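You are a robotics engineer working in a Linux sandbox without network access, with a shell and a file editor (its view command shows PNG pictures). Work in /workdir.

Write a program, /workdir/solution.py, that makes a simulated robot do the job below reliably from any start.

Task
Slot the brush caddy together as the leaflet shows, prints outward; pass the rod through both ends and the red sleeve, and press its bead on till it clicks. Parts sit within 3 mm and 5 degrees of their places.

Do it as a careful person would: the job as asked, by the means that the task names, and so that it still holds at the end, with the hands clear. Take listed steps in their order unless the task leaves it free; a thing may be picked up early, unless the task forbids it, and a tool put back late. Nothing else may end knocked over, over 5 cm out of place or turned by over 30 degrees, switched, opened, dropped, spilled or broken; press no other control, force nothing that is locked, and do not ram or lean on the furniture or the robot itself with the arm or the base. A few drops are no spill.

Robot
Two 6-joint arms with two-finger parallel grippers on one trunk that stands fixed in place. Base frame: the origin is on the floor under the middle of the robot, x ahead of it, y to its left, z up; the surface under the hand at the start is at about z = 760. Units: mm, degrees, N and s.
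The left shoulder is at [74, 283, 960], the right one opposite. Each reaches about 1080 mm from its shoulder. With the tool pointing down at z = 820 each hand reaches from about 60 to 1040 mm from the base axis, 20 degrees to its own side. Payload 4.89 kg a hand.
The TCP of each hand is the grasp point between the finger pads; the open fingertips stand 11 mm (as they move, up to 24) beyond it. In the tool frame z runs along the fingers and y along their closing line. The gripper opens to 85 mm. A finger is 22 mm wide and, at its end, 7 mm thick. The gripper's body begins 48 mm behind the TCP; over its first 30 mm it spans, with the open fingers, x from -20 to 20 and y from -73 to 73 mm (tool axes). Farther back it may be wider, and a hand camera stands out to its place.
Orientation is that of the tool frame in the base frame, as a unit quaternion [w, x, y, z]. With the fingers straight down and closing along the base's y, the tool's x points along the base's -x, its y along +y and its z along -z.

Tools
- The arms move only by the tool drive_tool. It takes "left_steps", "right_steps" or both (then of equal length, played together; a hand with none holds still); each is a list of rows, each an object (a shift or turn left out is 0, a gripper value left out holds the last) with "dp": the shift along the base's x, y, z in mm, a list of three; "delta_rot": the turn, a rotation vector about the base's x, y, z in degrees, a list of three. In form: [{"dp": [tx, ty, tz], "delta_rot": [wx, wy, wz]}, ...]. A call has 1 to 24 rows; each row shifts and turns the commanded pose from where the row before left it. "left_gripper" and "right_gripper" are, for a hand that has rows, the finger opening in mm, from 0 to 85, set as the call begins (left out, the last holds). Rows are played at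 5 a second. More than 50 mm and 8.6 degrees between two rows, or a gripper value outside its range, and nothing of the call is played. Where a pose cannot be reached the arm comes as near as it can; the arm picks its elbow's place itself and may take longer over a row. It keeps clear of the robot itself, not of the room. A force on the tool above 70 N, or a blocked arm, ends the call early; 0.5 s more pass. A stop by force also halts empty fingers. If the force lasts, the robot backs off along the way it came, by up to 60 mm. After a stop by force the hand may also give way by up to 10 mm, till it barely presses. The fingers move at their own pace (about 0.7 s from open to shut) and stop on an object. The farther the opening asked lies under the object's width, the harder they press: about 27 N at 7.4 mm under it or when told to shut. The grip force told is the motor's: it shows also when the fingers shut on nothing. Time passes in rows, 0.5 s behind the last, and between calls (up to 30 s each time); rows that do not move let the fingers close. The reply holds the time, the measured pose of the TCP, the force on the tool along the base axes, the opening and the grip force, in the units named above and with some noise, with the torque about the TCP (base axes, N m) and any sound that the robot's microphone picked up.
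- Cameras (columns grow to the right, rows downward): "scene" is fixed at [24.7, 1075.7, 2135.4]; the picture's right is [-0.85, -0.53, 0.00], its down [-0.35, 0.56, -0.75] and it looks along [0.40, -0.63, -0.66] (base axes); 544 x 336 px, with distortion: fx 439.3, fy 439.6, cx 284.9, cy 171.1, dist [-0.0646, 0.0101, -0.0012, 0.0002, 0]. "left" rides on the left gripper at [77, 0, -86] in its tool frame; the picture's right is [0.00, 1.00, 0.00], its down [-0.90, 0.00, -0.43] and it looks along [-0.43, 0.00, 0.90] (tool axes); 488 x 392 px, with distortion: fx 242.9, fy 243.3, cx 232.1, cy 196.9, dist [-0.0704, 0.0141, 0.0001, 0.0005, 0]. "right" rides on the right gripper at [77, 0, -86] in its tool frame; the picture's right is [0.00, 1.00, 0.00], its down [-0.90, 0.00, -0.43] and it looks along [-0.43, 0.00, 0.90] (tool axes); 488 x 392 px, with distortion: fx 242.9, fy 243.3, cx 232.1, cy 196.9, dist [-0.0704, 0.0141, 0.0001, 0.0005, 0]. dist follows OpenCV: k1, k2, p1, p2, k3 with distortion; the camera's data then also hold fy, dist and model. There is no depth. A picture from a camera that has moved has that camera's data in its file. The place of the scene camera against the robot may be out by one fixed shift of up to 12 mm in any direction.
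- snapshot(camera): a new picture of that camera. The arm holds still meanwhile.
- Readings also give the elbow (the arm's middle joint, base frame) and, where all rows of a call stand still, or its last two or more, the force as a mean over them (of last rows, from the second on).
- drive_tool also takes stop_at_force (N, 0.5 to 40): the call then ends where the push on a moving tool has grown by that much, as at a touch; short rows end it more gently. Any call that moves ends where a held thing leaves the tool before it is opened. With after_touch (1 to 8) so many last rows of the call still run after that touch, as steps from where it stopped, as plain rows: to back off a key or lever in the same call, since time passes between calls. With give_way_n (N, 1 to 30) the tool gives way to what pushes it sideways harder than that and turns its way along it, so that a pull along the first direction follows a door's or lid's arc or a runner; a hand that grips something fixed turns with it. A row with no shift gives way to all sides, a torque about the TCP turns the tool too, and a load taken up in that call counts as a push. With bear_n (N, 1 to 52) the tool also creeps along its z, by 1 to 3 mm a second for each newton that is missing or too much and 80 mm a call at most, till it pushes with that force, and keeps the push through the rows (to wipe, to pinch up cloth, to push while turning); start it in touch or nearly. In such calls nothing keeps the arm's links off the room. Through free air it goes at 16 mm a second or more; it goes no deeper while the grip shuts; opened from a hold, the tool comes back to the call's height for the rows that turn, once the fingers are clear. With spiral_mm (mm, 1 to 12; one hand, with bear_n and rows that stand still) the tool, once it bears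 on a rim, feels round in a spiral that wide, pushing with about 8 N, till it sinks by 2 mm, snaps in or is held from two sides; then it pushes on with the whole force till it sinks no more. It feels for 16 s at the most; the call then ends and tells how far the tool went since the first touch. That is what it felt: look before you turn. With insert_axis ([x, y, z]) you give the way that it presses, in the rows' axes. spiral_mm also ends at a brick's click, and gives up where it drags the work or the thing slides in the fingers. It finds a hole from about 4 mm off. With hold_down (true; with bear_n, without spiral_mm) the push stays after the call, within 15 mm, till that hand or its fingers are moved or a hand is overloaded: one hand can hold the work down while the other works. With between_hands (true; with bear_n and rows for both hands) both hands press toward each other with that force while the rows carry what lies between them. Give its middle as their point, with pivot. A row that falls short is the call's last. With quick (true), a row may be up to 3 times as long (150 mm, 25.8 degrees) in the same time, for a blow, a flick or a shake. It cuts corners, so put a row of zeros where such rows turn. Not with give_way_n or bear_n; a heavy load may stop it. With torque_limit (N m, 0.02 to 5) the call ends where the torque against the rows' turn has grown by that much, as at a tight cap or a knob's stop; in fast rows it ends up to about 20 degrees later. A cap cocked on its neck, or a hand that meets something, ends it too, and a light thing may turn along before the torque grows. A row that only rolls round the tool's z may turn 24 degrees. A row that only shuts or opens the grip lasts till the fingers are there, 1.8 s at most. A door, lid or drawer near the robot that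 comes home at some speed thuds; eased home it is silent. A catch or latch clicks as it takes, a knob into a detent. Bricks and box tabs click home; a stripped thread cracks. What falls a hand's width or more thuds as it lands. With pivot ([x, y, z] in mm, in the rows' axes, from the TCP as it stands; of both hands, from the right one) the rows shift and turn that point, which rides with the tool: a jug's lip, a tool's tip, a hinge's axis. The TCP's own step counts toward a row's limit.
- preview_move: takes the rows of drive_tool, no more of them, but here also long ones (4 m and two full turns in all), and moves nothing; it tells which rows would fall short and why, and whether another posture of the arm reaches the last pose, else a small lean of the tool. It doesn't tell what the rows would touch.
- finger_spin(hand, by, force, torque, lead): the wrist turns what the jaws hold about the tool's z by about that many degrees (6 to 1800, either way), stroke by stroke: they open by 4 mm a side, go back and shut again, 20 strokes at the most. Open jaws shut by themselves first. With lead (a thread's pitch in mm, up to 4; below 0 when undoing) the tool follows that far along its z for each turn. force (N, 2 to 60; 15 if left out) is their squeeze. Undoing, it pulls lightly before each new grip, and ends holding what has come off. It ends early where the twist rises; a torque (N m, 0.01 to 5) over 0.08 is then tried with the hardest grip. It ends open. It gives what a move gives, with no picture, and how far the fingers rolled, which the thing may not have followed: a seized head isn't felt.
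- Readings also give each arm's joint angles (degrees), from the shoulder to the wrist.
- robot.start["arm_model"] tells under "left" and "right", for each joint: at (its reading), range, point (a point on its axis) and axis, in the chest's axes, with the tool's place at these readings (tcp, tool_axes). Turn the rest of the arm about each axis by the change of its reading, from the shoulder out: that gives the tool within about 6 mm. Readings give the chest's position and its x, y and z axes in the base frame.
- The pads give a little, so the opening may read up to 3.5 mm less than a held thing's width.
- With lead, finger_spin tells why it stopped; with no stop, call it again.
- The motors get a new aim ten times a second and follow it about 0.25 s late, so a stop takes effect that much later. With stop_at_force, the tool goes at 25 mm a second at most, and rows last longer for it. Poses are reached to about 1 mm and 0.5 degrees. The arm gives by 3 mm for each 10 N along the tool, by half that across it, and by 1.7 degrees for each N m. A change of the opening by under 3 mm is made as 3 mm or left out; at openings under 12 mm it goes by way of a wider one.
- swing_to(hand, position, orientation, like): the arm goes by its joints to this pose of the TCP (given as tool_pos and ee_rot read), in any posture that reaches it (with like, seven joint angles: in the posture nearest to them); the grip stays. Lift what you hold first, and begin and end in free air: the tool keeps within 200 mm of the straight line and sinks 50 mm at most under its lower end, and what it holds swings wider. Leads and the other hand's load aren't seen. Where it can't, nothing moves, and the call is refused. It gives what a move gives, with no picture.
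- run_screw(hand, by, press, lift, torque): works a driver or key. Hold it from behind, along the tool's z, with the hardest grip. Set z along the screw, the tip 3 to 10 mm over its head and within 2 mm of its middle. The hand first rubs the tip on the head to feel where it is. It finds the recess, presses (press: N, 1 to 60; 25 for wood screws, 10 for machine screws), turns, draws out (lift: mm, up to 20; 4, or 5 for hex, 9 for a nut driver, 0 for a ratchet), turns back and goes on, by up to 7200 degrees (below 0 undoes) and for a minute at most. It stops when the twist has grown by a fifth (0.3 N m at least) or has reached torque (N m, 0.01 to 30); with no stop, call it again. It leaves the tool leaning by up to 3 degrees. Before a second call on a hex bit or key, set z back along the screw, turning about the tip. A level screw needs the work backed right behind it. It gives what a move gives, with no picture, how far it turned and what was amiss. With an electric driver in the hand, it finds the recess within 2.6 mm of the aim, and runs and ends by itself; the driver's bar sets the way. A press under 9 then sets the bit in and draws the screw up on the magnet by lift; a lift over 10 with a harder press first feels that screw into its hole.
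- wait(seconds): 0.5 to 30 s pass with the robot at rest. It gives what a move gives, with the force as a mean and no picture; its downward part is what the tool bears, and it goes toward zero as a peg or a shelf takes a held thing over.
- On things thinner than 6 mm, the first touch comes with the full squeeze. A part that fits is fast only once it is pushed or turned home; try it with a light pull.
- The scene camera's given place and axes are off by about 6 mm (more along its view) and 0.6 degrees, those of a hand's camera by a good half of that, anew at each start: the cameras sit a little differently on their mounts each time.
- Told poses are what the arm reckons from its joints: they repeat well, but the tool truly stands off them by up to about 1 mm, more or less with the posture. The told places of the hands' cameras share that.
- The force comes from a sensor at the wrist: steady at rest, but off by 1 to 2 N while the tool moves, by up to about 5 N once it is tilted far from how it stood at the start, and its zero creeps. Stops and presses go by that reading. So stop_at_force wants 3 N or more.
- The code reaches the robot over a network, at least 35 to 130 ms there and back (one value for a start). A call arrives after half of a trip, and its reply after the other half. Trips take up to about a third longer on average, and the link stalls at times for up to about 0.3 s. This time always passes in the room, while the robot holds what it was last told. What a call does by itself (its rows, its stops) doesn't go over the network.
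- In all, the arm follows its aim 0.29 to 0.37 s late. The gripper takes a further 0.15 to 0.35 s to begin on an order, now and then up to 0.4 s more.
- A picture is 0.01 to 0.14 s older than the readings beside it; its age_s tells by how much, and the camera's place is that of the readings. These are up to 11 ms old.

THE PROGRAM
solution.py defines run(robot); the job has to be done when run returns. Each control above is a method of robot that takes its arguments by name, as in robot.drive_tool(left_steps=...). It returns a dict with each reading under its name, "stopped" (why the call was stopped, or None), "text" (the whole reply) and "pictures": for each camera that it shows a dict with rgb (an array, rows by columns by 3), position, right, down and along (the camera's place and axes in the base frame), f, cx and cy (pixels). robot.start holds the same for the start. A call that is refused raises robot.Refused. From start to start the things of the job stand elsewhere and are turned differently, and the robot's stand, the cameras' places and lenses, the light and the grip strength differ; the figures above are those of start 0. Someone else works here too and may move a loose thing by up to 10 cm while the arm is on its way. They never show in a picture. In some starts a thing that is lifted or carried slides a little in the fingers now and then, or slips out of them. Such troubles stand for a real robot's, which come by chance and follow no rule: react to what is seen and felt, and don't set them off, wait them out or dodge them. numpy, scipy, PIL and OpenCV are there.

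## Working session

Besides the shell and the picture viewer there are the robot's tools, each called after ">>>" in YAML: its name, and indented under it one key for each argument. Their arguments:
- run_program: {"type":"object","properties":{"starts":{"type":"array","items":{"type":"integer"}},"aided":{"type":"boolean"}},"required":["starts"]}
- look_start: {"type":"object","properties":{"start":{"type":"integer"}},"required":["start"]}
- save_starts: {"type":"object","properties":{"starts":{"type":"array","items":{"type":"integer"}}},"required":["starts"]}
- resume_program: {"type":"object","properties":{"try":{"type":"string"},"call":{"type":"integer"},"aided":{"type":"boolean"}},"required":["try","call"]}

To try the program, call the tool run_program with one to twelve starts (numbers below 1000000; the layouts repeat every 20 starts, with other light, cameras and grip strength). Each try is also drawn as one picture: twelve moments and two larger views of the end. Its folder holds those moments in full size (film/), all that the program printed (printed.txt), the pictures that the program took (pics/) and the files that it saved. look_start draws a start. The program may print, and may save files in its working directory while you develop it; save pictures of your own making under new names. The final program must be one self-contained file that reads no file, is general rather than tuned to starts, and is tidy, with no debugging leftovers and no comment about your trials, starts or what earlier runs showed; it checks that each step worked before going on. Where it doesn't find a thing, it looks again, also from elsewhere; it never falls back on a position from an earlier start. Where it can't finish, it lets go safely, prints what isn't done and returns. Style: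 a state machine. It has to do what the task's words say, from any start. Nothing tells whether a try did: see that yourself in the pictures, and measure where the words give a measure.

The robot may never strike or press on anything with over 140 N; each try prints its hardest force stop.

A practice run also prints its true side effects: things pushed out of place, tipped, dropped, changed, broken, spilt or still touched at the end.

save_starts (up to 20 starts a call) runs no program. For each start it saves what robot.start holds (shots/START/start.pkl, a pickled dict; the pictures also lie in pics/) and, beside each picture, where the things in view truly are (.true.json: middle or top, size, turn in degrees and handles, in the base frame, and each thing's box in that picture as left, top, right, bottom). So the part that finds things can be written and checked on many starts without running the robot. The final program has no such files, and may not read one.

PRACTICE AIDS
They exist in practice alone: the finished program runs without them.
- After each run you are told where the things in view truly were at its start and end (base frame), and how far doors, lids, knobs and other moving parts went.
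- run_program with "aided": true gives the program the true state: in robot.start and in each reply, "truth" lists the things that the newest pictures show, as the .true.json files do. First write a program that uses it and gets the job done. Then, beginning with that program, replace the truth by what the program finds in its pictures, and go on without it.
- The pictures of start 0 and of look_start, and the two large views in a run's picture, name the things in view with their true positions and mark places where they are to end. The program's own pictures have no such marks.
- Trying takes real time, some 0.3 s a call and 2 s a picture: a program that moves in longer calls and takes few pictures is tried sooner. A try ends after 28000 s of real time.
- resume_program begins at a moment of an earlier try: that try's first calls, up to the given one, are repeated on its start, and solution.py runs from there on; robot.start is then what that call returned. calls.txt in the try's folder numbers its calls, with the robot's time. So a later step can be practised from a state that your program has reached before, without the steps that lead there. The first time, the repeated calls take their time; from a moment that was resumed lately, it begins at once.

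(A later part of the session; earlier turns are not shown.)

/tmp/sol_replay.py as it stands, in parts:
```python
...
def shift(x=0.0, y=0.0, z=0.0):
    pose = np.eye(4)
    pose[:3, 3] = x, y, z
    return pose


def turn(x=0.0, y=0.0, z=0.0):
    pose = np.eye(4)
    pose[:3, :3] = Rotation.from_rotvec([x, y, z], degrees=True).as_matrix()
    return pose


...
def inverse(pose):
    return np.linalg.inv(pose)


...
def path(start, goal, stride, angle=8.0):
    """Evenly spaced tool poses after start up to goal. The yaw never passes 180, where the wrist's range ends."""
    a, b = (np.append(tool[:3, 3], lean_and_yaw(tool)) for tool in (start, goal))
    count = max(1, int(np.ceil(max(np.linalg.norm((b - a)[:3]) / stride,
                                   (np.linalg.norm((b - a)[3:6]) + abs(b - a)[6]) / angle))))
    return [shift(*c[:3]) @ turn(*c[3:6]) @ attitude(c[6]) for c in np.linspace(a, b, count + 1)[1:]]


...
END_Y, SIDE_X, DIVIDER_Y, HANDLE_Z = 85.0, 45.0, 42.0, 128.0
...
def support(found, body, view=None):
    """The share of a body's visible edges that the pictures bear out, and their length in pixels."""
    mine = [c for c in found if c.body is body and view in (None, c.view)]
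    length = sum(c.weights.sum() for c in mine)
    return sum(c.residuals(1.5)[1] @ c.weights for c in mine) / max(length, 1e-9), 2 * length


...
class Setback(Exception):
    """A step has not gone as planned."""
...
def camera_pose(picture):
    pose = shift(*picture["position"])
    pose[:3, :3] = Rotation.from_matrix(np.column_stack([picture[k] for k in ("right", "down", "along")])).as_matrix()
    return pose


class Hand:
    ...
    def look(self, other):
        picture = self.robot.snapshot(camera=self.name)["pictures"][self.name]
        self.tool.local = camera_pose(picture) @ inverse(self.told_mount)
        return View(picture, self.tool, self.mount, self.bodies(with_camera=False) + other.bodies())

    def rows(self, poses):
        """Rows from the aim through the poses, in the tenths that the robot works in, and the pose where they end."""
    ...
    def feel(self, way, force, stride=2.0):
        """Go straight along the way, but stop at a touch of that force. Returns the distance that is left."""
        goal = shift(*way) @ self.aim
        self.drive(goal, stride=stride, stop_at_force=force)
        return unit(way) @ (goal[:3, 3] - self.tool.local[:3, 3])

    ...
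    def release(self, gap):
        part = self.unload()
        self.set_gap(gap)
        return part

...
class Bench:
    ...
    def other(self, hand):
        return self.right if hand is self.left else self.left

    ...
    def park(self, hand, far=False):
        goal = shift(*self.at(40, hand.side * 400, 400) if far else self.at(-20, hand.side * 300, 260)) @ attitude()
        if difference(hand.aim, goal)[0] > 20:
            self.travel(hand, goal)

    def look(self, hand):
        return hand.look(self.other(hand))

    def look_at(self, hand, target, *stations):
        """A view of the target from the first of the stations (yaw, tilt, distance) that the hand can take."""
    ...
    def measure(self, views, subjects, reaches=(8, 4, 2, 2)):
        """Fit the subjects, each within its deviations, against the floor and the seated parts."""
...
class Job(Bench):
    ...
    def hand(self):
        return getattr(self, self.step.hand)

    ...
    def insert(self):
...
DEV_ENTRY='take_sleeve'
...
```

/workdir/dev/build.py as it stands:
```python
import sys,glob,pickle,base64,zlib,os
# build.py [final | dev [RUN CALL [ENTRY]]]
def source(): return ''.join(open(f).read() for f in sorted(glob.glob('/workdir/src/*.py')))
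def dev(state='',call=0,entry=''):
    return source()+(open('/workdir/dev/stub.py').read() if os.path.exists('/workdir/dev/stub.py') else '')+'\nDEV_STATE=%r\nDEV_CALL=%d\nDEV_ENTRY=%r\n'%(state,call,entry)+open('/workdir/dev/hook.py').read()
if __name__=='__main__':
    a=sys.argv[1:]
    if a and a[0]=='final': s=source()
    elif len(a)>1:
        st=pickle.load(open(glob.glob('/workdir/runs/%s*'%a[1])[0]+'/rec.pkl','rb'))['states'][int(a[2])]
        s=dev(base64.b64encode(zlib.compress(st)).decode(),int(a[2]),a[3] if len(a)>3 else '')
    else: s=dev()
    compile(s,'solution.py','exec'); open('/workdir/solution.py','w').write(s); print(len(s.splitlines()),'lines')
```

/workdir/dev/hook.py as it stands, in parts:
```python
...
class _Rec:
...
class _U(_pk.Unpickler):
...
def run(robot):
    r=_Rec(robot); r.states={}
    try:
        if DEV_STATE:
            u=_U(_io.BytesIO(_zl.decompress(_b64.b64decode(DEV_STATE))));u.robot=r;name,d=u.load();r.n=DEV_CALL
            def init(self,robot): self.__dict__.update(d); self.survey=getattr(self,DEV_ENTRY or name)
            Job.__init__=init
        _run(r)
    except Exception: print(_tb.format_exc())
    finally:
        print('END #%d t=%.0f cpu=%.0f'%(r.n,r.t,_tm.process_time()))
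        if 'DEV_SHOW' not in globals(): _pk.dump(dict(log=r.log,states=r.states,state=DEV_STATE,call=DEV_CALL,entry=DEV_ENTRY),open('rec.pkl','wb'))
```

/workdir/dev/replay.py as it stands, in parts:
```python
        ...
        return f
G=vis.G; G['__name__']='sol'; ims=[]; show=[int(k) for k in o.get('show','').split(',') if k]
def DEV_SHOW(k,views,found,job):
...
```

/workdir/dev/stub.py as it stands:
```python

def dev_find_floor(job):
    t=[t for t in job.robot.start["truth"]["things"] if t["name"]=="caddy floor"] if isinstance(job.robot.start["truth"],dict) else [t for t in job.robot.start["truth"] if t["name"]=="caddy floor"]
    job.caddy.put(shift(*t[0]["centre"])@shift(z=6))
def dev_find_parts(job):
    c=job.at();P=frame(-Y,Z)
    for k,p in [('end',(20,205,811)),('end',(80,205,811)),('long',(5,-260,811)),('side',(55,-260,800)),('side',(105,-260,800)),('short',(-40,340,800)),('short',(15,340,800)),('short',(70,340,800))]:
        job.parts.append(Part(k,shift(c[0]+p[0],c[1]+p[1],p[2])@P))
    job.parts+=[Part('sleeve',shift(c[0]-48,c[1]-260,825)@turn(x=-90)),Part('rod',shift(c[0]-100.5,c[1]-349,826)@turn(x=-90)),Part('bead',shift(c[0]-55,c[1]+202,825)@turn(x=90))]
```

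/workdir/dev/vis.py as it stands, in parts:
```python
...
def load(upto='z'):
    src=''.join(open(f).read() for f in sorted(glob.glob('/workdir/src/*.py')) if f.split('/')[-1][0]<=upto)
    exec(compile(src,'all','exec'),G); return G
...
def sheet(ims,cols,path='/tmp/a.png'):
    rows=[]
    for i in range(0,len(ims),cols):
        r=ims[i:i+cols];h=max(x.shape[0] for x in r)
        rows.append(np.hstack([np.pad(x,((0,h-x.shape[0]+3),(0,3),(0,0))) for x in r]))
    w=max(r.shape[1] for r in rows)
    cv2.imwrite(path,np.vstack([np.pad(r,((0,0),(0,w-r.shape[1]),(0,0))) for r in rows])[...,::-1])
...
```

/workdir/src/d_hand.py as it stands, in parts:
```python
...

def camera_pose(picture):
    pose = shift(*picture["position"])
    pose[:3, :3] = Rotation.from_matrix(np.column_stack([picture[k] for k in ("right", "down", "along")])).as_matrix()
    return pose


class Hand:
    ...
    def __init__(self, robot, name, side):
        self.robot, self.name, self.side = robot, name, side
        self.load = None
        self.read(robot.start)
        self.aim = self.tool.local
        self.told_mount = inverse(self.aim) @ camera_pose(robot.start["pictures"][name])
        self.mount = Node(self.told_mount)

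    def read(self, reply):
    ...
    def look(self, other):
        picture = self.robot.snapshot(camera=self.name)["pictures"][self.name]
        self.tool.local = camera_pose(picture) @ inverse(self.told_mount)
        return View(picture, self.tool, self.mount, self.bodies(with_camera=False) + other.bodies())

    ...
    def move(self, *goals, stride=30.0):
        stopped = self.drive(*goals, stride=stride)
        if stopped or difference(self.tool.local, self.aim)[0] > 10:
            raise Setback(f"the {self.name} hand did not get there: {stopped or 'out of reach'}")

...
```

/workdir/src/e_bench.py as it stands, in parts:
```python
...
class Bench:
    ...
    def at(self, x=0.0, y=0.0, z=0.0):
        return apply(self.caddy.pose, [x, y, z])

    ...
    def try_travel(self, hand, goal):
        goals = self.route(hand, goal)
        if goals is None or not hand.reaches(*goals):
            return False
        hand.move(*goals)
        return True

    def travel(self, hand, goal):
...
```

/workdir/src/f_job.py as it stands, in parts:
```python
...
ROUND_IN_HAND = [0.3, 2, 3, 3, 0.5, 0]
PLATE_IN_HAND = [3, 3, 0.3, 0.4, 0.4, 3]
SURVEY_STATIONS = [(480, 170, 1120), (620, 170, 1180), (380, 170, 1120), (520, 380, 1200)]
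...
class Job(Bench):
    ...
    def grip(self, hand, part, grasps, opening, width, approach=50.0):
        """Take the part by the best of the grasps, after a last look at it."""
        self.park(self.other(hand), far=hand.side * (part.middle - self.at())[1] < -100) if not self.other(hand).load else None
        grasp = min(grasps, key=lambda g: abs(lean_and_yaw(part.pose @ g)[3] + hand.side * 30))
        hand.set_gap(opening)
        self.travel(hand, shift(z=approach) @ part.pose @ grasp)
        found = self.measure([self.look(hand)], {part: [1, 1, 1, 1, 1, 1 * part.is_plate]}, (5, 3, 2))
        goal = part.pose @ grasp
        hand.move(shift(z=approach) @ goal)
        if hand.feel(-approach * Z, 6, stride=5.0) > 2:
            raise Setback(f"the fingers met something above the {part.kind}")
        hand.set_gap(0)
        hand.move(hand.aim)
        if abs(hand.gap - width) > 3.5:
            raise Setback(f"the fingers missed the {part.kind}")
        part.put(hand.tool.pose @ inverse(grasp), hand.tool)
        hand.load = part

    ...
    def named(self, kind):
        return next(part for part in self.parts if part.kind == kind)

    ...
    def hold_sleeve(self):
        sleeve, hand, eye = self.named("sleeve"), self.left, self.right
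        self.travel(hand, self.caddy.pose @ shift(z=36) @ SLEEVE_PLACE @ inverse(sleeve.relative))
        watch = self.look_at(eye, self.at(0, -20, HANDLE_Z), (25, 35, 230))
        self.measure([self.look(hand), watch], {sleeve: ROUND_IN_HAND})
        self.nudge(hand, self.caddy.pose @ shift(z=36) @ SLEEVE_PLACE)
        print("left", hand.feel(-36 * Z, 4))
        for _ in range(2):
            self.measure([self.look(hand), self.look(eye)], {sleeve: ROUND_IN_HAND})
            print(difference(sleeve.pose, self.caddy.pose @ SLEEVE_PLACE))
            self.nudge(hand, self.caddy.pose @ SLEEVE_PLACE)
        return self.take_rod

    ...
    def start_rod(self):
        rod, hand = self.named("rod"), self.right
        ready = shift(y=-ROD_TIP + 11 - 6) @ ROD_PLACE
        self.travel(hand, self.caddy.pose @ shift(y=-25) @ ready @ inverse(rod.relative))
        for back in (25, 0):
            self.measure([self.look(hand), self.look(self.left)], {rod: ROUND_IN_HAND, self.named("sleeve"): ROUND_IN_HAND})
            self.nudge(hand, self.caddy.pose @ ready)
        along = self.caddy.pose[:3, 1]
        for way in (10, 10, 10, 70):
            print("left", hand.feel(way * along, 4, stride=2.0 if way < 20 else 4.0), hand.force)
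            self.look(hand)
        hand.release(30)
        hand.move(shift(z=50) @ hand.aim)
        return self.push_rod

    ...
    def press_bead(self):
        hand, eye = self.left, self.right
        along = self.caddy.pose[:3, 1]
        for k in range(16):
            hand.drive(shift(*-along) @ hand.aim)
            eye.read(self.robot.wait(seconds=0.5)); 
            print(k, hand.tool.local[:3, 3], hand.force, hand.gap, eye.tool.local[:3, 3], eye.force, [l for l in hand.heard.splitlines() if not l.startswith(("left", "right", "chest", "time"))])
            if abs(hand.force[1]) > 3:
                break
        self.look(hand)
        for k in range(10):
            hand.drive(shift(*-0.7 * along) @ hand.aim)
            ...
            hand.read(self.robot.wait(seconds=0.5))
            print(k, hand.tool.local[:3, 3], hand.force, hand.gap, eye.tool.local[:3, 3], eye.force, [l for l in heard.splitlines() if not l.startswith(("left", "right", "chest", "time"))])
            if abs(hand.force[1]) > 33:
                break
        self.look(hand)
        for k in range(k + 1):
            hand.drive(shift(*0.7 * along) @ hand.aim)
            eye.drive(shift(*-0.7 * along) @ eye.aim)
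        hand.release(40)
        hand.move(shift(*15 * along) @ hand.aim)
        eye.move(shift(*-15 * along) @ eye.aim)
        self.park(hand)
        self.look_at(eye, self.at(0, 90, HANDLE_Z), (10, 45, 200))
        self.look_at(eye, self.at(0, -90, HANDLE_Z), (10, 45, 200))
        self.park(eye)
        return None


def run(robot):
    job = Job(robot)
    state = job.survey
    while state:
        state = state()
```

```bash
cd /workdir; cat > /tmp/r.py <<'E'
import sys; sys.path.insert(0,'dev')
from vis import *
globals().update(load('d'))
np.set_printoptions(precision=2,suppress=True,linewidth=200)
for run in ('009_start1','011_start1'):
  R=pickle.load(open('/workdir/runs/'+run+'/rec.pkl','rb'));last=R['log'][0][2];c=0
  for i,(n,kw,r) in enumerate(R['log']):
    if n=='drive_tool': last=r
    if n in('snapshot','start'):
      for h in r['pictures']:
        if h=='left':
            q=last[h+'_ee_rot'];T=shift(*last[h+'_tool_pos']);T[:3,:3]=Rotation.from_quat([*q[1:],q[0]]).as_matrix()
            m=inverse(T)@camera_pose(r['pictures'][h]);c+=1
            if c<9: print(run,i,m[:3,3],Rotation.from_matrix(m[:3,:3]).as_rotvec(degrees=True))
E
python /tmp/r.py
```

```text
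009_start1 0 [ 75.2   0.5 -86.9] [-20.01 -19.99  88.49]
009_start1 3 [ 75.23   0.53 -87.06] [-20.05 -19.97  88.52]
009_start1 10 [ 75.45   0.48 -87.19] [-20.04 -20.    88.43]
009_start1 13 [ 75.19   0.26 -85.96] [-20.05 -20.01  88.49]
009_start1 16 [ 76.58   1.95 -86.99] [-19.96 -19.91  88.45]
009_start1 19 [ 75.07  -0.87 -86.58] [-19.98 -19.96  88.47]
009_start1 22 [ 75.58   0.67 -86.09] [-20.03 -19.98  88.44]
009_start1 45 [ 76.55  -1.66 -86.46] [-19.97 -20.02  88.47]
011_start1 6 [ 76.86   1.94 -86.63] [-19.99 -19.97  88.52]
011_start1 17 [ 76.73   2.04 -86.9 ] [-19.95 -19.91  88.5 ]
011_start1 20 [ 76.96   1.64 -86.9 ] [-19.95 -19.92  88.52]
011_start1 23 [ 77.18   1.78 -87.06] [-19.84 -20.02  88.44]
011_start1 38 [ 77.09   1.78 -87.02] [-19.84 -20.03  88.44]
011_start1 41 [ 77.18   1.88 -87.06] [-19.84 -20.03  88.43]
011_start1 57 [ 76.77   1.68 -86.76] [-19.85 -20.02  88.44]
011_start1 63 [ 76.81   1.78 -86.67] [-19.85 -20.02  88.44]
```

```bash
cd /workdir; python - <<'E'
s=open('src/d_hand.py').read()
s=s.replace('''def camera_pose(picture):
    pose = shift(*picture["position"])
    pose[:3, :3] = Rotation.from_matrix(np.column_stack([picture[k] for k in ("right", "down", "along")])).as_matrix()
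    return pose
''','''def camera_pose(picture):
    axes = Rotation.from_matrix(np.column_stack([picture[name] for name in ("right", "down", "along")]))
    return shift(*picture["position"]) @ turn(*axes.as_rotvec(degrees=True))
''')
s=s.replace('''        self.tool.local = camera_pose(picture) @ inverse(self.told_mount)
''','''        self.tool.local[:3, :3] = camera_pose(picture)[:3, :3] @ self.told_mount[:3, :3].T
''')
s=s.replace("self.aim = self.tool.local\n","self.aim = self.tool.local.copy()\n")
open('src/d_hand.py','w').write(s)
s=open('src/e_bench.py').read()
s=s.replace('''        hand.move(*goals)
        return True''','''        hand.move(*goals)
        hand.aim = shift(*0.4 * (hand.tool.local - hand.aim)[:3, 3]) @ hand.aim
        return True''')
open('src/e_bench.py','w').write(s)
E
cat > /tmp/pre.py <<'E'
def DEV_SHOW(k,views,found,job):
    if k<3: print('S',job.at(),job.left.mount.pose[:3,3],job.right.mount.pose[:3,3],np.std([v.tool.correction for v in views],0))
    else: raise SystemExit
E
python dev/replay.py 009 pre=/tmp/pre.py | cut -c1-150 | head -24;  python - <<'E'
import pickle,numpy as np
np.set_printoptions(precision=1,suppress=True,linewidth=200)
R=pickle.load(open('/workdir/runs/009_start1/rec.pkl','rb'))
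s=R['log'][0][2]
A={h:np.array(s[h+'_tool_pos']) for h in('left','right')};o=''
for i,(n,kw,r) in enumerate(R['log']):
    if n=='drive_tool':
        for h in A:
            for st in kw.get(h+'_steps',[]): A[h]=A[h]+st['dp']
            if h=='right' and h+'_steps' in kw and len(kw[h+'_steps'])>5: o+='%d%s%s '%(i,'*' if r['stopped'] else '',r[h+'_tool_pos']-A[h])
print(o)
E
```

```text
[survey] #0 t=0 cpu=1
[calibrate] #3 t=5 cpu=1
   M1 #41 node d[ 0.8 -0.8  0.5] r[-0.4  0.1  0.3] 
      node d[ 4.  -3.3  3.8] r[ 0.1 -0.1 -0.1] 
      node d[ 2.2  1.6 -1.6] r[-0.1 -0.1 -0.3]  | floor 0.92/7680
S [470.05  19.98 812.8 ] [ 75.72   1.27 -86.14] [ 77.77   4.93 -81.23] [0.1  0.15 0.11 0.02 0.03 0.02]
   M2 #41 node d[-0.3 -0.4  0. ] r[-0.1  0.   0. ] 
      node d[-0.3 -0.1  0. ] r[-0.  0. -0.] 
      end d[ 0.3  1.5 -0. ] r[-0.   0.  -0.4] 0.64/568 0.62/469 0.76/473
      end d[ 0.1  1.3 -0.3] r[ 0.4 -0.  -0.6] 0.52/205 0.36/9 0.48/420
      long d[-0.4  0.6  0.5] r[-0.1 -0.2  0.2] 0.74/308 0.65/479 0.77/113
      side d[-0.2  0.8  0.7] r[-0.1 -0.2  0. ] 0.69/353 0.75/81 0.81/196
      side d[-0.3  0.6 -0.1] r[ 0.6  0.2 -0.2] 0.93/90 0.95/26 0.88/187
      short d[0.6 1.2 0.2] r[-0.5  0.2 -0.2] 0.76/66 0.44/71 0.00/0
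      short d[ 0.3  2.2 -0.7] r[ 1.3  0.3 -1. ] 0.59/107 0.53/220 0.00/0
      short d[ 0.7  1.2 -0.4] r[ 0.4 -0.4  0.2] 0.67/27 0.59/102 0.00/0
      sleeve d[-0.2 -0.3  0.3] r[ 0.2  0.1 -3.5] 0.60/212 0.64/202 0.85/122
      rod d[-0.4 -0.8  0. ] r[0.3 0.1 7.6] 0.96/227 0.73/170 0.91/123
      bead d[0.2 1.  0.5] r[ 0.1 -0.3 -0. ] 0.76/84 0.78/90 0.17/4 | floor 0.92/7681
S [470.03  19.98 812.78] [ 76.07   1.02 -85.91] [ 77.85   4.66 -81.19] [0.13 0.25 0.1  0.02 0.03 0.02]
[choose] #41 t=52 cpu=7
[pick] #41 t=52 cpu=7
   M3 #45 end d[0.  0.5 0. ] r[-0.  -0.   0.2] 0.97/287 | floor 0.92/216
END #45 t=60 cpu=7
2[-0.3 -0.2  0.4] 7[-0.3  0.5  0.3] 26[-0.2  0.3  0.3] 29[-0.2  0.4  0.1] 32[0.  0.6 0. ] 35[-0.6  0.4  0.2] 38[-0.6  0.4 -0.3] 41[-0.1 -0.   0.2] 55[-0.8  0.2  0.2] 68[-0.6  0.5  0.4] 82[-0.9 -0.4  0.9] 98[-1.1  0.1  0.4] 101[-0.3  0.3  0.2] 106[-0.6  0.1  0.2] 117[-0.6 -0.1  0.6] 126[-0.3  0.2  0.3] 129[-0.9 -0.3  0. ] 134[-0.8  0.3  0.5] 148[-0.7 -0.   0.2] 149[-0.2  0.4  1.1] 158[-0.9  0.3  0.4] 162[-0.5 -0.2 -0.1] 167[-1.   0.4  0.4] 178[-0.8  0.3  0.5] 179[-1.1  0.2  0.9] 185[-0.9 -0.1  0.1] 201[-1.5 -0.2  0.2] 219[-0.8 -0.3  0.6] 233[-1.1  0.3  0.4] 247[-1.  -0.3  0.4] 262[-1.  -0.2  0.6] 282[-1.5  0.4  0.4] 
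```

```bash
cd /workdir; python - <<'E'
s=open('dev/hook.py').read()
s=s.replace("def init(self,robot): self.__dict__.update(d); self.survey=getattr(self,DEV_ENTRY or name)","""def init(self,robot):
                self.__dict__.update(d); self.survey=getattr(self,DEV_ENTRY or name)
                if DEV_ENTRY:
                    for h in (self.left,self.right): h.read(robot.start); h.aim=h.tool.local.copy()""")
s=s.replace("    r=_Rec(robot); r.states={}","    r=_Rec(robot); r.states=globals()['_states']={}")
open('dev/hook.py','w').write(s)
s=open('dev/replay.py').read()
s+="if 'save' in o: pickle.dump(G['_states'],open(run+'/states.pkl','wb'))\n"
s=s.replace("G['__name__']='sol'","G['__name__']='sol'")
open('dev/replay.py','w').write(s)
s=open('dev/build.py').read()
s=s.replace("st=pickle.load(open(glob.glob('/workdir/runs/%s*'%a[1])[0]+'/rec.pkl','rb'))['states'][int(a[2])]","d=glob.glob('/workdir/runs/%s*'%a[1])[0]; st=(pickle.load(open(d+'/states.pkl','rb')) if os.path.exists(d+'/states.pkl') else pickle.load(open(d+'/rec.pkl','rb'))['states'])[int(a[2])]")
open('dev/build.py','w').write(s)
E
python dev/replay.py 009 save=1 | tail -8
```

```text
  File "/tmp/sol_replay.py", line 744, in try_travel
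    hand.move(*goals)
    ~~~~~~~~~^^^^^^^^
  File "/tmp/sol_replay.py", line 638, in move
    raise Setback(f"the {self.name} hand did not get there: {stopped or 'out of reach'}")
sol.Setback: the right hand did not get there: out of reach

END #280 t=404 cpu=52
```

```bash
cd /workdir; python dev/build.py dev 009 278 take_sleeve
```

```text
1165 lines
```

>>> resume_program:
  try: "009_start1"
  call: 278

```text
start 1: the program ran to its end; ended at 631 s after 194 calls; force stops 0; side effects: none; picture: runs/012_start1/film.png
truly, at the start (base frame, mm): berry end panel middle [550.0, 225.0, 878.0], turned -90.0 degrees; long divider middle [475.0, -240.0, 833.0], turned -90.0 degrees; flower side panel middle [575.0, -240.0, 832.0], turned -90.0 degrees; flower side panel middle [525.0, -240.0, 832.0], turned -90.0 degrees; short divider middle [540.0, 360.0, 828.0], turned -90.0 degrees; short divider middle [485.0, 360.0, 828.0], turned -90.0 degrees; short divider middle [430.0, 360.0, 828.0], turned -90.0 degrees; handle sleeve middle [422.0, -240.0, 825.0], turned 5.0 degrees; handle rod middle [369.0, -236.0, 827.0], turned 180.0 degrees; drying box door middle [801.0, -226.0, 887.0], turned to 0.0 degrees (shut 0.0, open 110.0); mixing cup middle [732.0, 358.0, 795.0], turned -90.0 degrees; paint cup middle [720.0, 450.0, 790.0], turned -90.0 degrees; bead jar lid middle [870.0, 460.0, 847.0], turned -90.0 degrees; wax tin middle [750.0, 245.0, 770.0], turned -90.0 degrees; leaflet middle [930.0, -265.0, 1133.0], turned -90.0 degrees; bead bowl middle [850.0, 340.0, 783.0], turned -90.0 degrees
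truly, at the end (base frame, mm): berry end panel middle [471.0, -65.0, 879.0], turned 0.0 degrees; berry end panel middle [470.0, 105.0, 879.0], turned -180.0 degrees; long divider middle [471.0, 21.0, 834.0], turned -90.0 degrees; flower side panel middle [516.0, 20.0, 844.0], turned 90.0 degrees; flower side panel middle [426.0, 20.0, 844.0], turned -90.0 degrees; short divider middle [471.0, -22.0, 840.0], turned -2.0 degrees; short divider middle [471.0, 20.0, 840.0], turned 0.0 degrees; short divider middle [471.0, 62.0, 840.0], turned 0.0 degrees; handle sleeve middle [470.0, 20.0, 938.0], turned -167.0 degrees; handle rod middle [470.0, 15.0, 939.0], turned -180.0 degrees; handle bead middle [470.0, 120.0, 939.0], turned 176.0 degrees; drying box door middle [801.0, -226.0, 887.0], turned to 0.0 degrees (shut 0.0, open 110.0); caddy floor middle [470.0, 20.0, 806.0], turned -90.0 degrees; mixing cup middle [732.0, 358.0, 795.0], turned -90.0 degrees; caddy work board middle [470.0, 20.0, 793.0], turned -90.0 degrees; paint cup middle [720.0, 450.0, 790.0], turned -90.0 degrees
truly, parts that move: drying box door turns from 0 (shut) to 110 (open) degrees: 0 at the start, 0 to 0 on the way, 0 at the end; drying box knob turns from -35 (shut) to 35 (open) degrees: -35 at the start, -35 to -35 on the way, -35 at the end
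/38
      rod d[-0.1  0.6 -0.3] r[-0.1  0.   0. ] 0.68/45 0.84/69 | floor 0.83/893
   M12 #370 bead d[ 0. -0.  0.] r[-0.2 -0.   0. ] 0.93/84 0.84/22
      rod d[ 0.   0.1 -0. ] r[0. 0. 0.] 0.44/21 0.86/71 | floor 0.87/900
[press_bead] #376 t=531 cpu=10
0 [469.7 134.7 960.1] [ 0.2 -0.2 -0.1] 22.1 [ 470.2 -102.3  947.7] [-0.1 -0.4  0.2] []
1 [470.1 133.9 960.1] [-0.3 -0.3 -0.3] 22.1 [ 470.2 -102.3  947.7] [ 0.  -0.2  0.1] []
2 [469.8 132.6 960.2] [ 0.2 -0.2 -0.1] 22.1 [ 470.2 -102.3  947.7] [-0.2 -0.4 -0.1] []
3 [469.8 132.6 960.2] [ 0.1 -0.4  0.1] 22.1 [ 470.2 -102.3  947.7] [-0.1 -0.3  0.1] []
4 [469.3 131.1 960. ] [ 0.1  0.  -0.3] 22.1 [ 470.2 -102.3  947.7] [-0.1 -0.2  0.2] []
5 [470.  130.3 960.1] [ 0.2 -0.2 -0.2] 22.1 [ 470.2 -102.3  947.7] [ 0.  -0.3  0.2] []
6 [469.7 128.8 959.9] [ 0.4 -0.4  0. ] 22.1 [ 470.2 -102.3  947.7] [-0.3 -0.2  0.1] []
7 [470.2 128.2 959.9] [ 0.1 -0.2  0.1] 22.1 [ 470.2 -102.3  947.7] [-0.2 -0.3  0.1] []
8 [469.7 126.7 959.9] [ 0.3 -0.1 -0.3] 22.1 [ 470.2 -102.3  947.7] [-0.1 -0.3  0.2] []
9 [469.7 125.5 960.2] [ 0.4 -0.4  0.3] 22.1 [ 470.2 -102.3  947.7] [-0.1 -0.4  0.1] []
10 [469.7 125.6 960.2] [ 0.3 -0.3  0.1] 22.1 [ 470.2 -102.3  947.7] [-0.3 -0.3  0.1] []
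11 [469.4 123.8 960. ] [ 0.7 -0.3  0. ] 22.1 [ 470.2 -102.3  947.7] [-0.2 -0.2  0. ] []
12 [469.8 122.9 960. ] [ 0.  -0.2 -0.1] 22.1 [ 470.2 -102.3  947.7] [-0.1 -0.4  0.1] []
13 [469.8 122.1 960.2] [0.5 2.1 0.1] 22.1 [ 470.2 -102.8  947.7] [-0.1 -2.9  0.2] []
14 [469.5 121.7 960.2] [0.4 3.7 0. ] 22.1 [ 470.3 -103.   947.9] [-0.4 -3.9  0.5] []
0 [469.4 121.4 960. ] [0.1 4.9 0.2] 22.1 [ 470.6 -103.1  947.9] [-0.4 -5.2  0.7] []
1 [469.7 121.1 960. ] [0.2 6.9 0.6] 22.1 [ 470.7 -103.2  947.9] [-0.1 -7.7  0.6] []
2 [469.7 121.1 959.9] [-0.1 10.8  0.7] 22.1 [ 470.8 -102.7  947.9] [  0.2 -11.7   1. ] []
3 [469.7 121.3 959.9] [ 0.  11.6  0.8] 22.1 [ 470.8 -102.6  947.9] [ -1.  -12.    1.1] []
4 [469.7 121.2 959.7] [ 0.1 12.5  0.7] 22.1 [ 471.  -102.   947.8] [  0.  -13.5   1.4] []
5 [469.6 120.3 959.6] [ 0.1 12.9  0.9] 22.1 [ 470.9 -102.1  947.8] [  0.1 -13.9   1.6] []
6 [470.3 119.8 959.6] [-0.5 13.4  0.8] 22.1 [ 470.8 -101.7  947.8] [  0.1 -14.5   1.6] []
7 [470.2 119.6 959.6] [-0.2 15.9  1.4] 22.1 [ 471.4 -101.6  947.8] [ -0.8 -16.9   1.8] []
   #432 heard: snap
8 [470.  119.4 959.8] [ 0.1 15.   1.3] 22.1 [ 471.  -101.   947.8] [ -0.6 -15.6   1.6] ['heard: snap']
9 [470.1 119.3 959.8] [-0.3 17.8  1.5] 22.1 [ 471.2 -100.4  947.8] [ -1.1 -18.6   1.8] []
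END #472 t=631 cpu=11
```

```bash
cd /workdir; head -38 runs/012_start1/printed.txt; cat > dev/pics.py <<'E'
import sys,glob,pickle,numpy as np,cv2
sys.path.insert(0,'/workdir/dev'); from vis import sheet
# pics.py RUN first last [scale cols]
R=pickle.load(open(glob.glob('/workdir/runs/%s*'%sys.argv[1])[0]+'/rec.pkl','rb'));a,b=int(sys.argv[2]),int(sys.argv[3]);sc=float(sys.argv[4]) if len(sys.argv)>4 else 1;ims=[]
for i,(n,kw,r) in enumerate(R['log']):
    if n=='snapshot' and a<=i+R['call']<=b:
        im=cv2.resize(np.ascontiguousarray(r['pictures'][kw['camera']]['rgb'][::-1,::-1]),None,fx=sc,fy=sc,interpolation=cv2.INTER_CUBIC);cv2.putText(im,'%d %s'%(i+R['call'],kw['camera']),(4,14),0,.5,(255,255,0));ims.append(im)
sheet(ims,int(sys.argv[5]) if len(sys.argv)>5 else 4)
E
python dev/pics.py 012 320 480 0.8 5
```

```text
[take_sleeve] #278 t=0 cpu=1
   M1 #284 sleeve d[-0.   0.3 -0.4] r[-0.1  0.   0. ] 0.82/488 | floor 0.00/0
[hold_sleeve] #289 t=419 cpu=2
   M2 #295 sleeve d[ 0.2 -0.6 -0.2] r[-0.1 -0.1  0. ] 0.78/381 0.91/266 | floor 0.87/654
left 0.05600000000004002
   M3 #299 sleeve d[ 0.1 -0.8  1.6] r[0.2 0.  0. ] 0.89/145 0.90/245 | floor 0.84/716
(np.float64(1.885477860864439), np.float64(0.35031324387324253))
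   M4 #302 sleeve d[ 0.  -0.1  1.8] r[-0.1  0.  -0. ] 0.86/153 0.89/241 | floor 0.84/683
(np.float64(2.078378779505886), np.float64(0.30361321491546))
[take_rod] #303 t=438 cpu=4
   M5 #307 rod d[0.  0.3 0.6] r[-0.2  0.  -0. ] 0.82/514 | floor 0.85/200
[start_rod] #312 t=451 cpu=5
   M6 #316 rod d[-0.5 -0.5  0. ] r[0.1 0.2 0. ] 0.70/309 0.00/0
      sleeve d[-0.2  0.9 -1.4] r[-0.4 -0.  -0. ] 0.54/11 0.94/162 | floor 0.82/133
   M7 #319 rod d[-0.  -0.1 -0.1] r[-0.  0.  0.] 0.73/309 0.00/0
      sleeve d[-0.   0.2 -0.5] r[-0.1  0.  -0. ] 0.40/12 0.94/163 | floor 0.77/132
left 0.4194858627095989 [-0.3 -0.5 -1. ]
left -0.08052104920467744 [-0.3 -0.7 -1.1]
left 0.11936313779352636 [-0.4 -0.7 -0.7]
left 0.01951687915566989 [-0.8 -0.7 -1. ]
[push_rod] #330 t=470 cpu=6
   M8 #335 rod d[-0.7  1.3 -0.1] r[ 0.5  0.3 -0. ] 0.00/0 0.95/279
      sleeve d[ 0.1 -0.6  0.1] r[ 0.5 -0.  -0. ] 0.90/162 0.86/183 | floor 0.86/411
left 0.2317456506502829 [-0.2 -0.2 -0.3]
left 0.014988038756594508 [-0.2 -0.4 -0.3]
left 0.3148871860645493 [-0.2 -0.6  0.1]
   M9 #349 rod d[-0.   0.  -0.4] r[-0.  -0.1  0. ] 0.84/61 0.00/0
      sleeve d[-0.5  2.6 -0.8] r[-0.7  0.2 -0. ] 0.89/322 0.00/0 | floor 0.76/411
[take_bead] #349 t=495 cpu=7
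   M10 #354 bead d[-0.2  0.1  0.6] r[ 0.2 -0.  -0. ] 0.91/110 | floor 0.75/152
[offer_bead] #360 t=511 cpu=8
   M11 #367 bead d[-0.2  1.2 -0.4] r[-0.6 -0.   0. ] 0.94/84 0.78/38
      rod d[-0.1  0.6 -0.3] r[-0.1  0.   0. ] 0.68/45 0.84/69 | floor 0.83/893
   M12 #370 bead d[ 0. -0.  0.] r[-0.2 -0.   0. ] 0.93/84 0.84/22
      rod d[ 0.   0.1 -0. ] r[0. 0. 0.] 0.44/21 0.86/71 | floor 0.87/900
[press_bead] #376 t=531 cpu=10
0 [469.7 134.7 960.1] [ 0.2 -0.2 -0.1] 22.1 [ 470.2 -102.3  947.7] [-0.1 -0.4  0.2] []
1 [470.1 133.9 960.1] [-0.3 -0.3 -0.3] 22.1 [ 470.2 -102.3  947.7] [ 0.  -0.2  0.1] []
```

View /tmp/a.png

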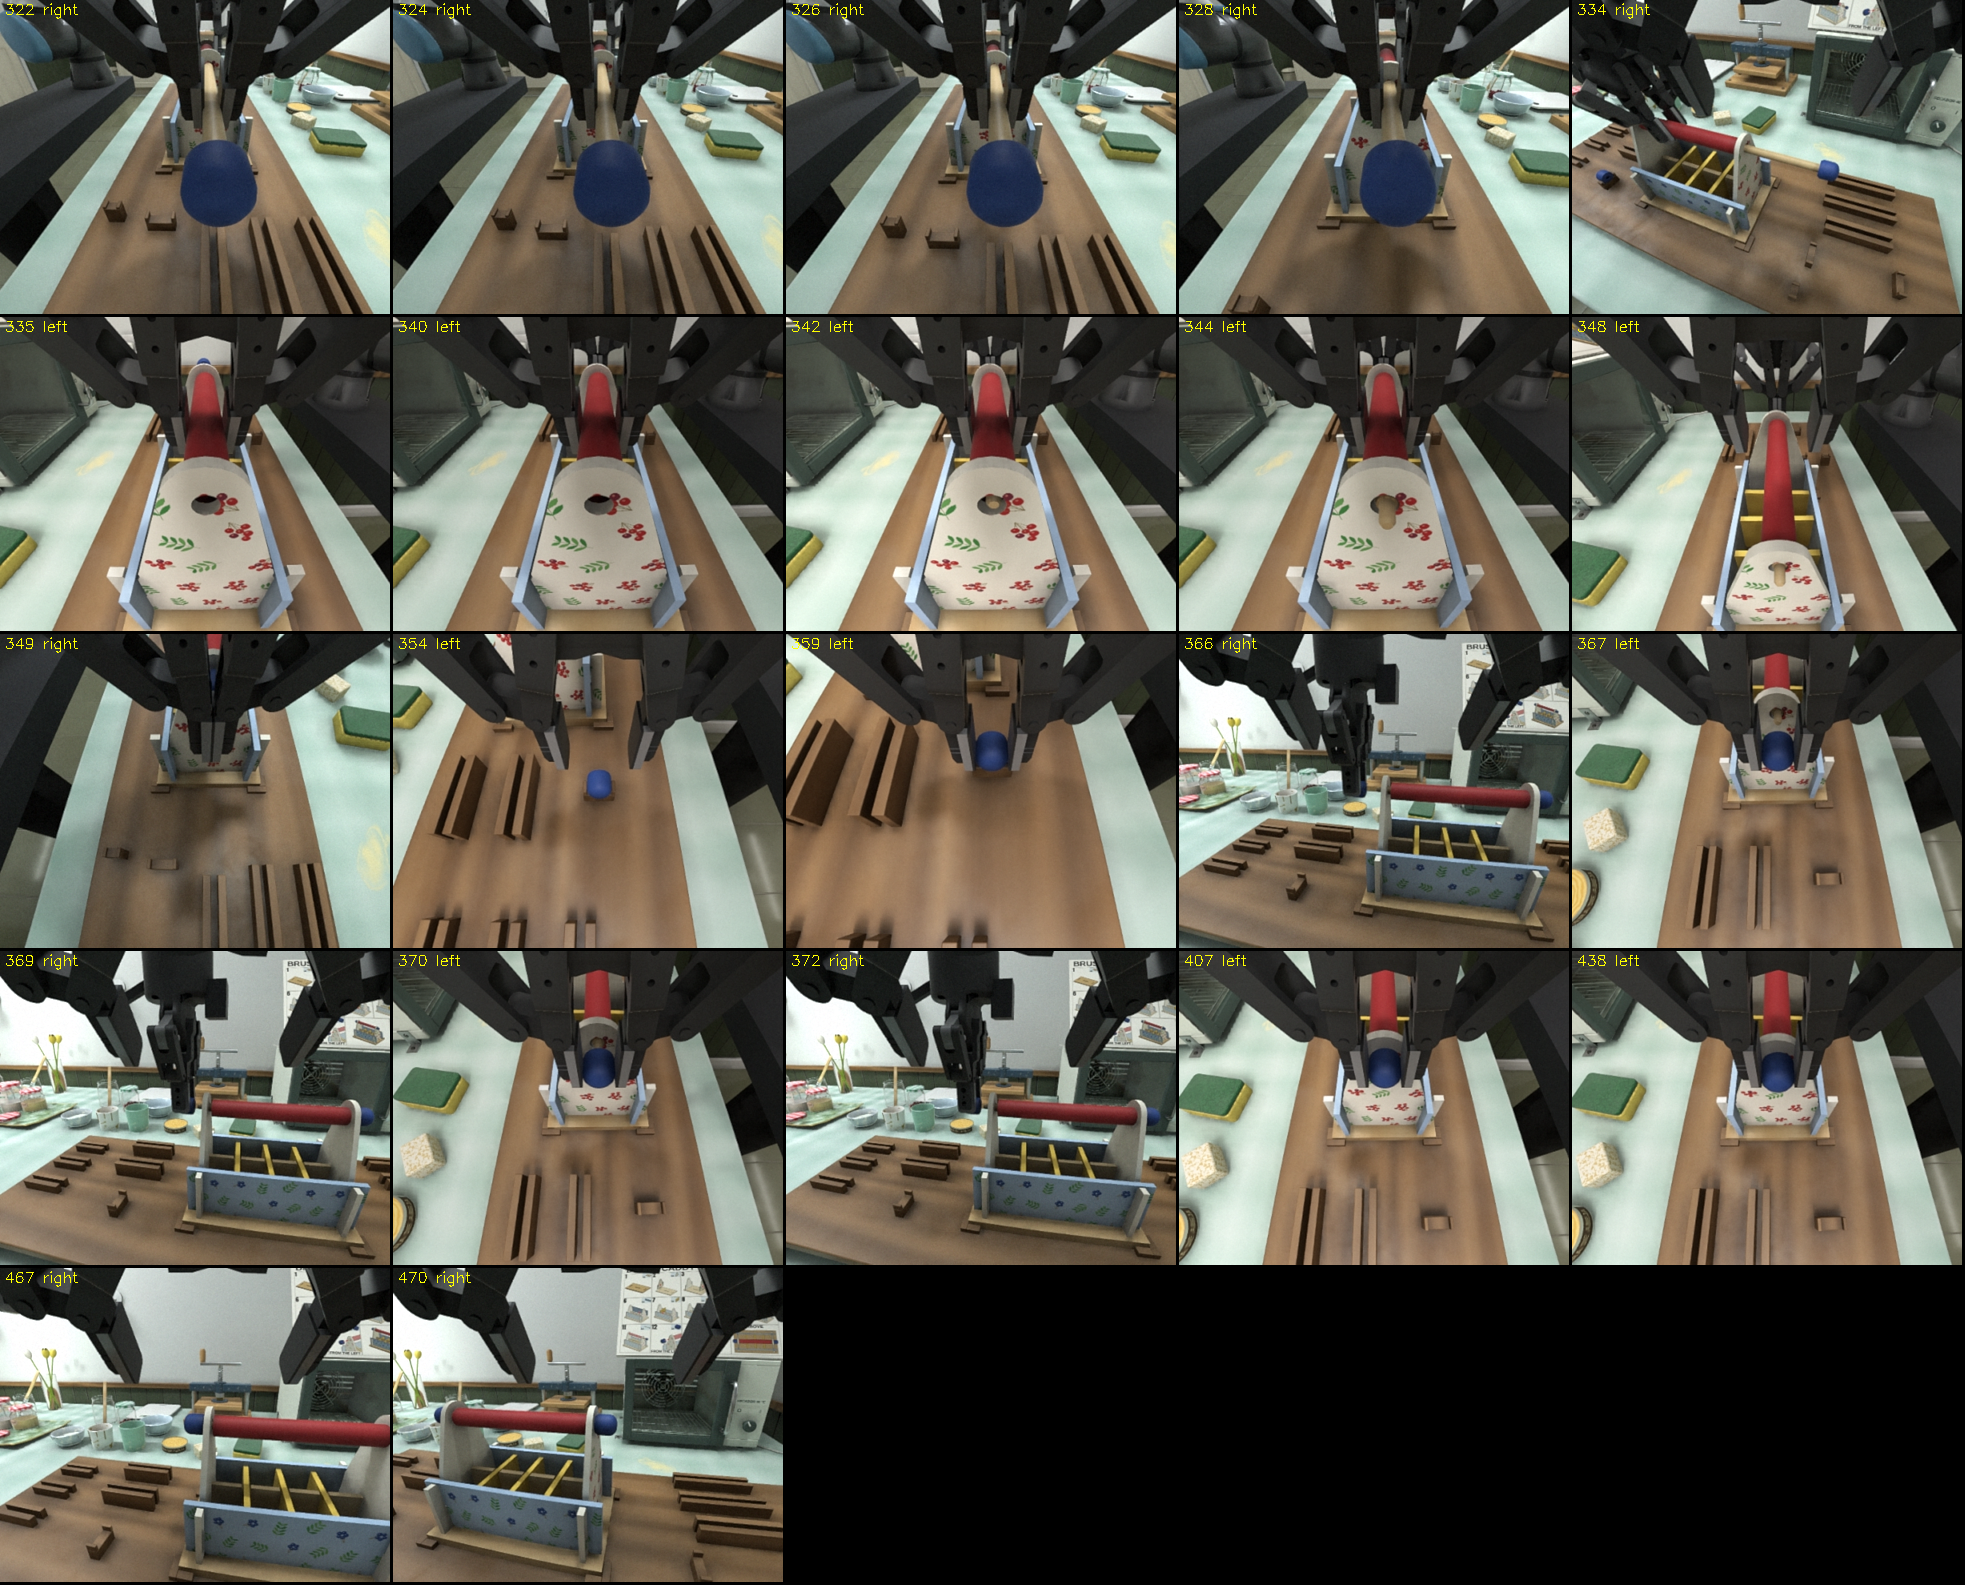

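```bash
cd /workdir; cp -r src /tmp/src_v1; python - <<'E'
s=open('src/f_job.py').read()
s=s.replace('''            self.measure([self.look(hand), self.look(eye)], {sleeve: ROUND_IN_HAND})
            print(difference''','''            self.measure([self.look(hand), self.look(eye)], {sleeve: SLEEVE_HELD})
            print(difference''')
s=s.replace('self.named("sleeve"): ROUND_IN_HAND','self.named("sleeve"): SLEEVE_HELD')
s=s.replace("PLATE_IN_HAND =","SLEEVE_HELD = [0.2, 1, 0.1, 1, 0.2, 0]\nPLATE_IN_HAND =",1)
s=s.replace("        for _ in range(2):\n            self.measure([self.look(hand), self.look(eye)], {sleeve","        for _ in range(1):\n            self.measure([self.look(hand), self.look(eye)], {sleeve")
s=s.replace('''        for way in (10, 10, 10, 70):
            print("left", hand.feel(way * along, 4, stride=2.0 if way < 20 else 4.0), hand.force)
            self.look(hand)
''','''        for way in (30, 70):
            left = hand.feel(way * along, 4, stride=1.5 if way < 40 else 4.0)
            print("left", left, hand.force)
            if left > 2:
                raise Setback("rod stuck")
''')
s=s.replace('''        self.look(self.left)
        print("left", hand.feel(12 * along, 4), hand.force)
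        self.look(self.left)
        print("left", hand.feel(10 * along, 4), hand.force)
        self.look(self.left)
''','''        print("left", hand.feel(22 * along, 4), hand.force)
''')
i=s.index("        for k in range(16):");j=s.index("        hand.release(40)\n        hand.move(shift(*15")
s=s[:i]+'''        print("left", hand.feel(-13 * along, 3, stride=1.0))
        stand, starts = eye.tool.local[:3, 3].copy(), (hand.aim, eye.aim)
        for k in range(14):
            rows, hand.aim = hand.rows([shift(*-0.8 * along) @ hand.aim])
            back, eye.aim = eye.rows([shift(*0.45 * along * (abs(hand.force[1]) > 2)) @ eye.aim])
            reply = self.robot.drive_tool(left_steps=rows, right_steps=back)
            hand.read(reply), eye.read(reply)
            print(k, hand.tool.local[1, 3].round(1), hand.force, eye.tool.local[1, 3].round(1))
            if abs(hand.force[1]) > 30 or "heard" in reply["text"]:
                break
        rows, hand.aim = hand.rows([hand.tool.local])
        back, eye.aim = eye.rows([shift(*-0.5 * along) @ eye.tool.local])
        reply = self.robot.drive_tool(left_steps=rows, right_steps=back)
        hand.read(reply), eye.read(reply)
'''+s[j:]
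s=s.replace('''        self.look_at(eye, self.at(0, 90, HANDLE_Z), (10, 45, 200))
        self.look_at(eye, self.at(0, -90, HANDLE_Z), (10, 45, 200))
''','''        self.look_at(eye, self.at(0, 0, HANDLE_Z), (0, 45, 220))
''')
s=s.replace('''        goal = part.pose @ grasp
''','''        if support(found, part)[0] < 0.55:
            raise Setback(f"the {part.kind} is not where it was")
        goal = part.pose @ grasp
''')
s=s.replace('''    while state:
        state = state()
''','''    while state:
        try:
            state = state()
        except Setback as setback:
            print("SETBACK in", state.__name__, setback.args[0], job.left.aim[:3, 3] - job.at(), job.right.aim[:3, 3] - job.at())
            hand = job.hand if job.steps else job.right if "rod" in state.__name__ else job.left
            spot = hand.aim[:3, 3].copy()
            spot[2] = job.board + 20
            held = hand.load
            if held or job.other(hand).load:
                job.look(hand)
                job.look(job.other(hand))
                return
            hand.move(shift(z=60) @ hand.aim)
            job.park(job.other(hand), far=True)
            for station in ((0, -15, 300), (hand.side * -60, 20, 300)):
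                job.look_at(hand, spot, station)
            job.park(hand)
            if not job.steps:
                return
            job.parts.remove(job.part)
            job.steps.pop(0)
            state = job.choose
''')
open('src/f_job.py','w').write(s)
E
python dev/build.py
```

```text
1180 lines
```

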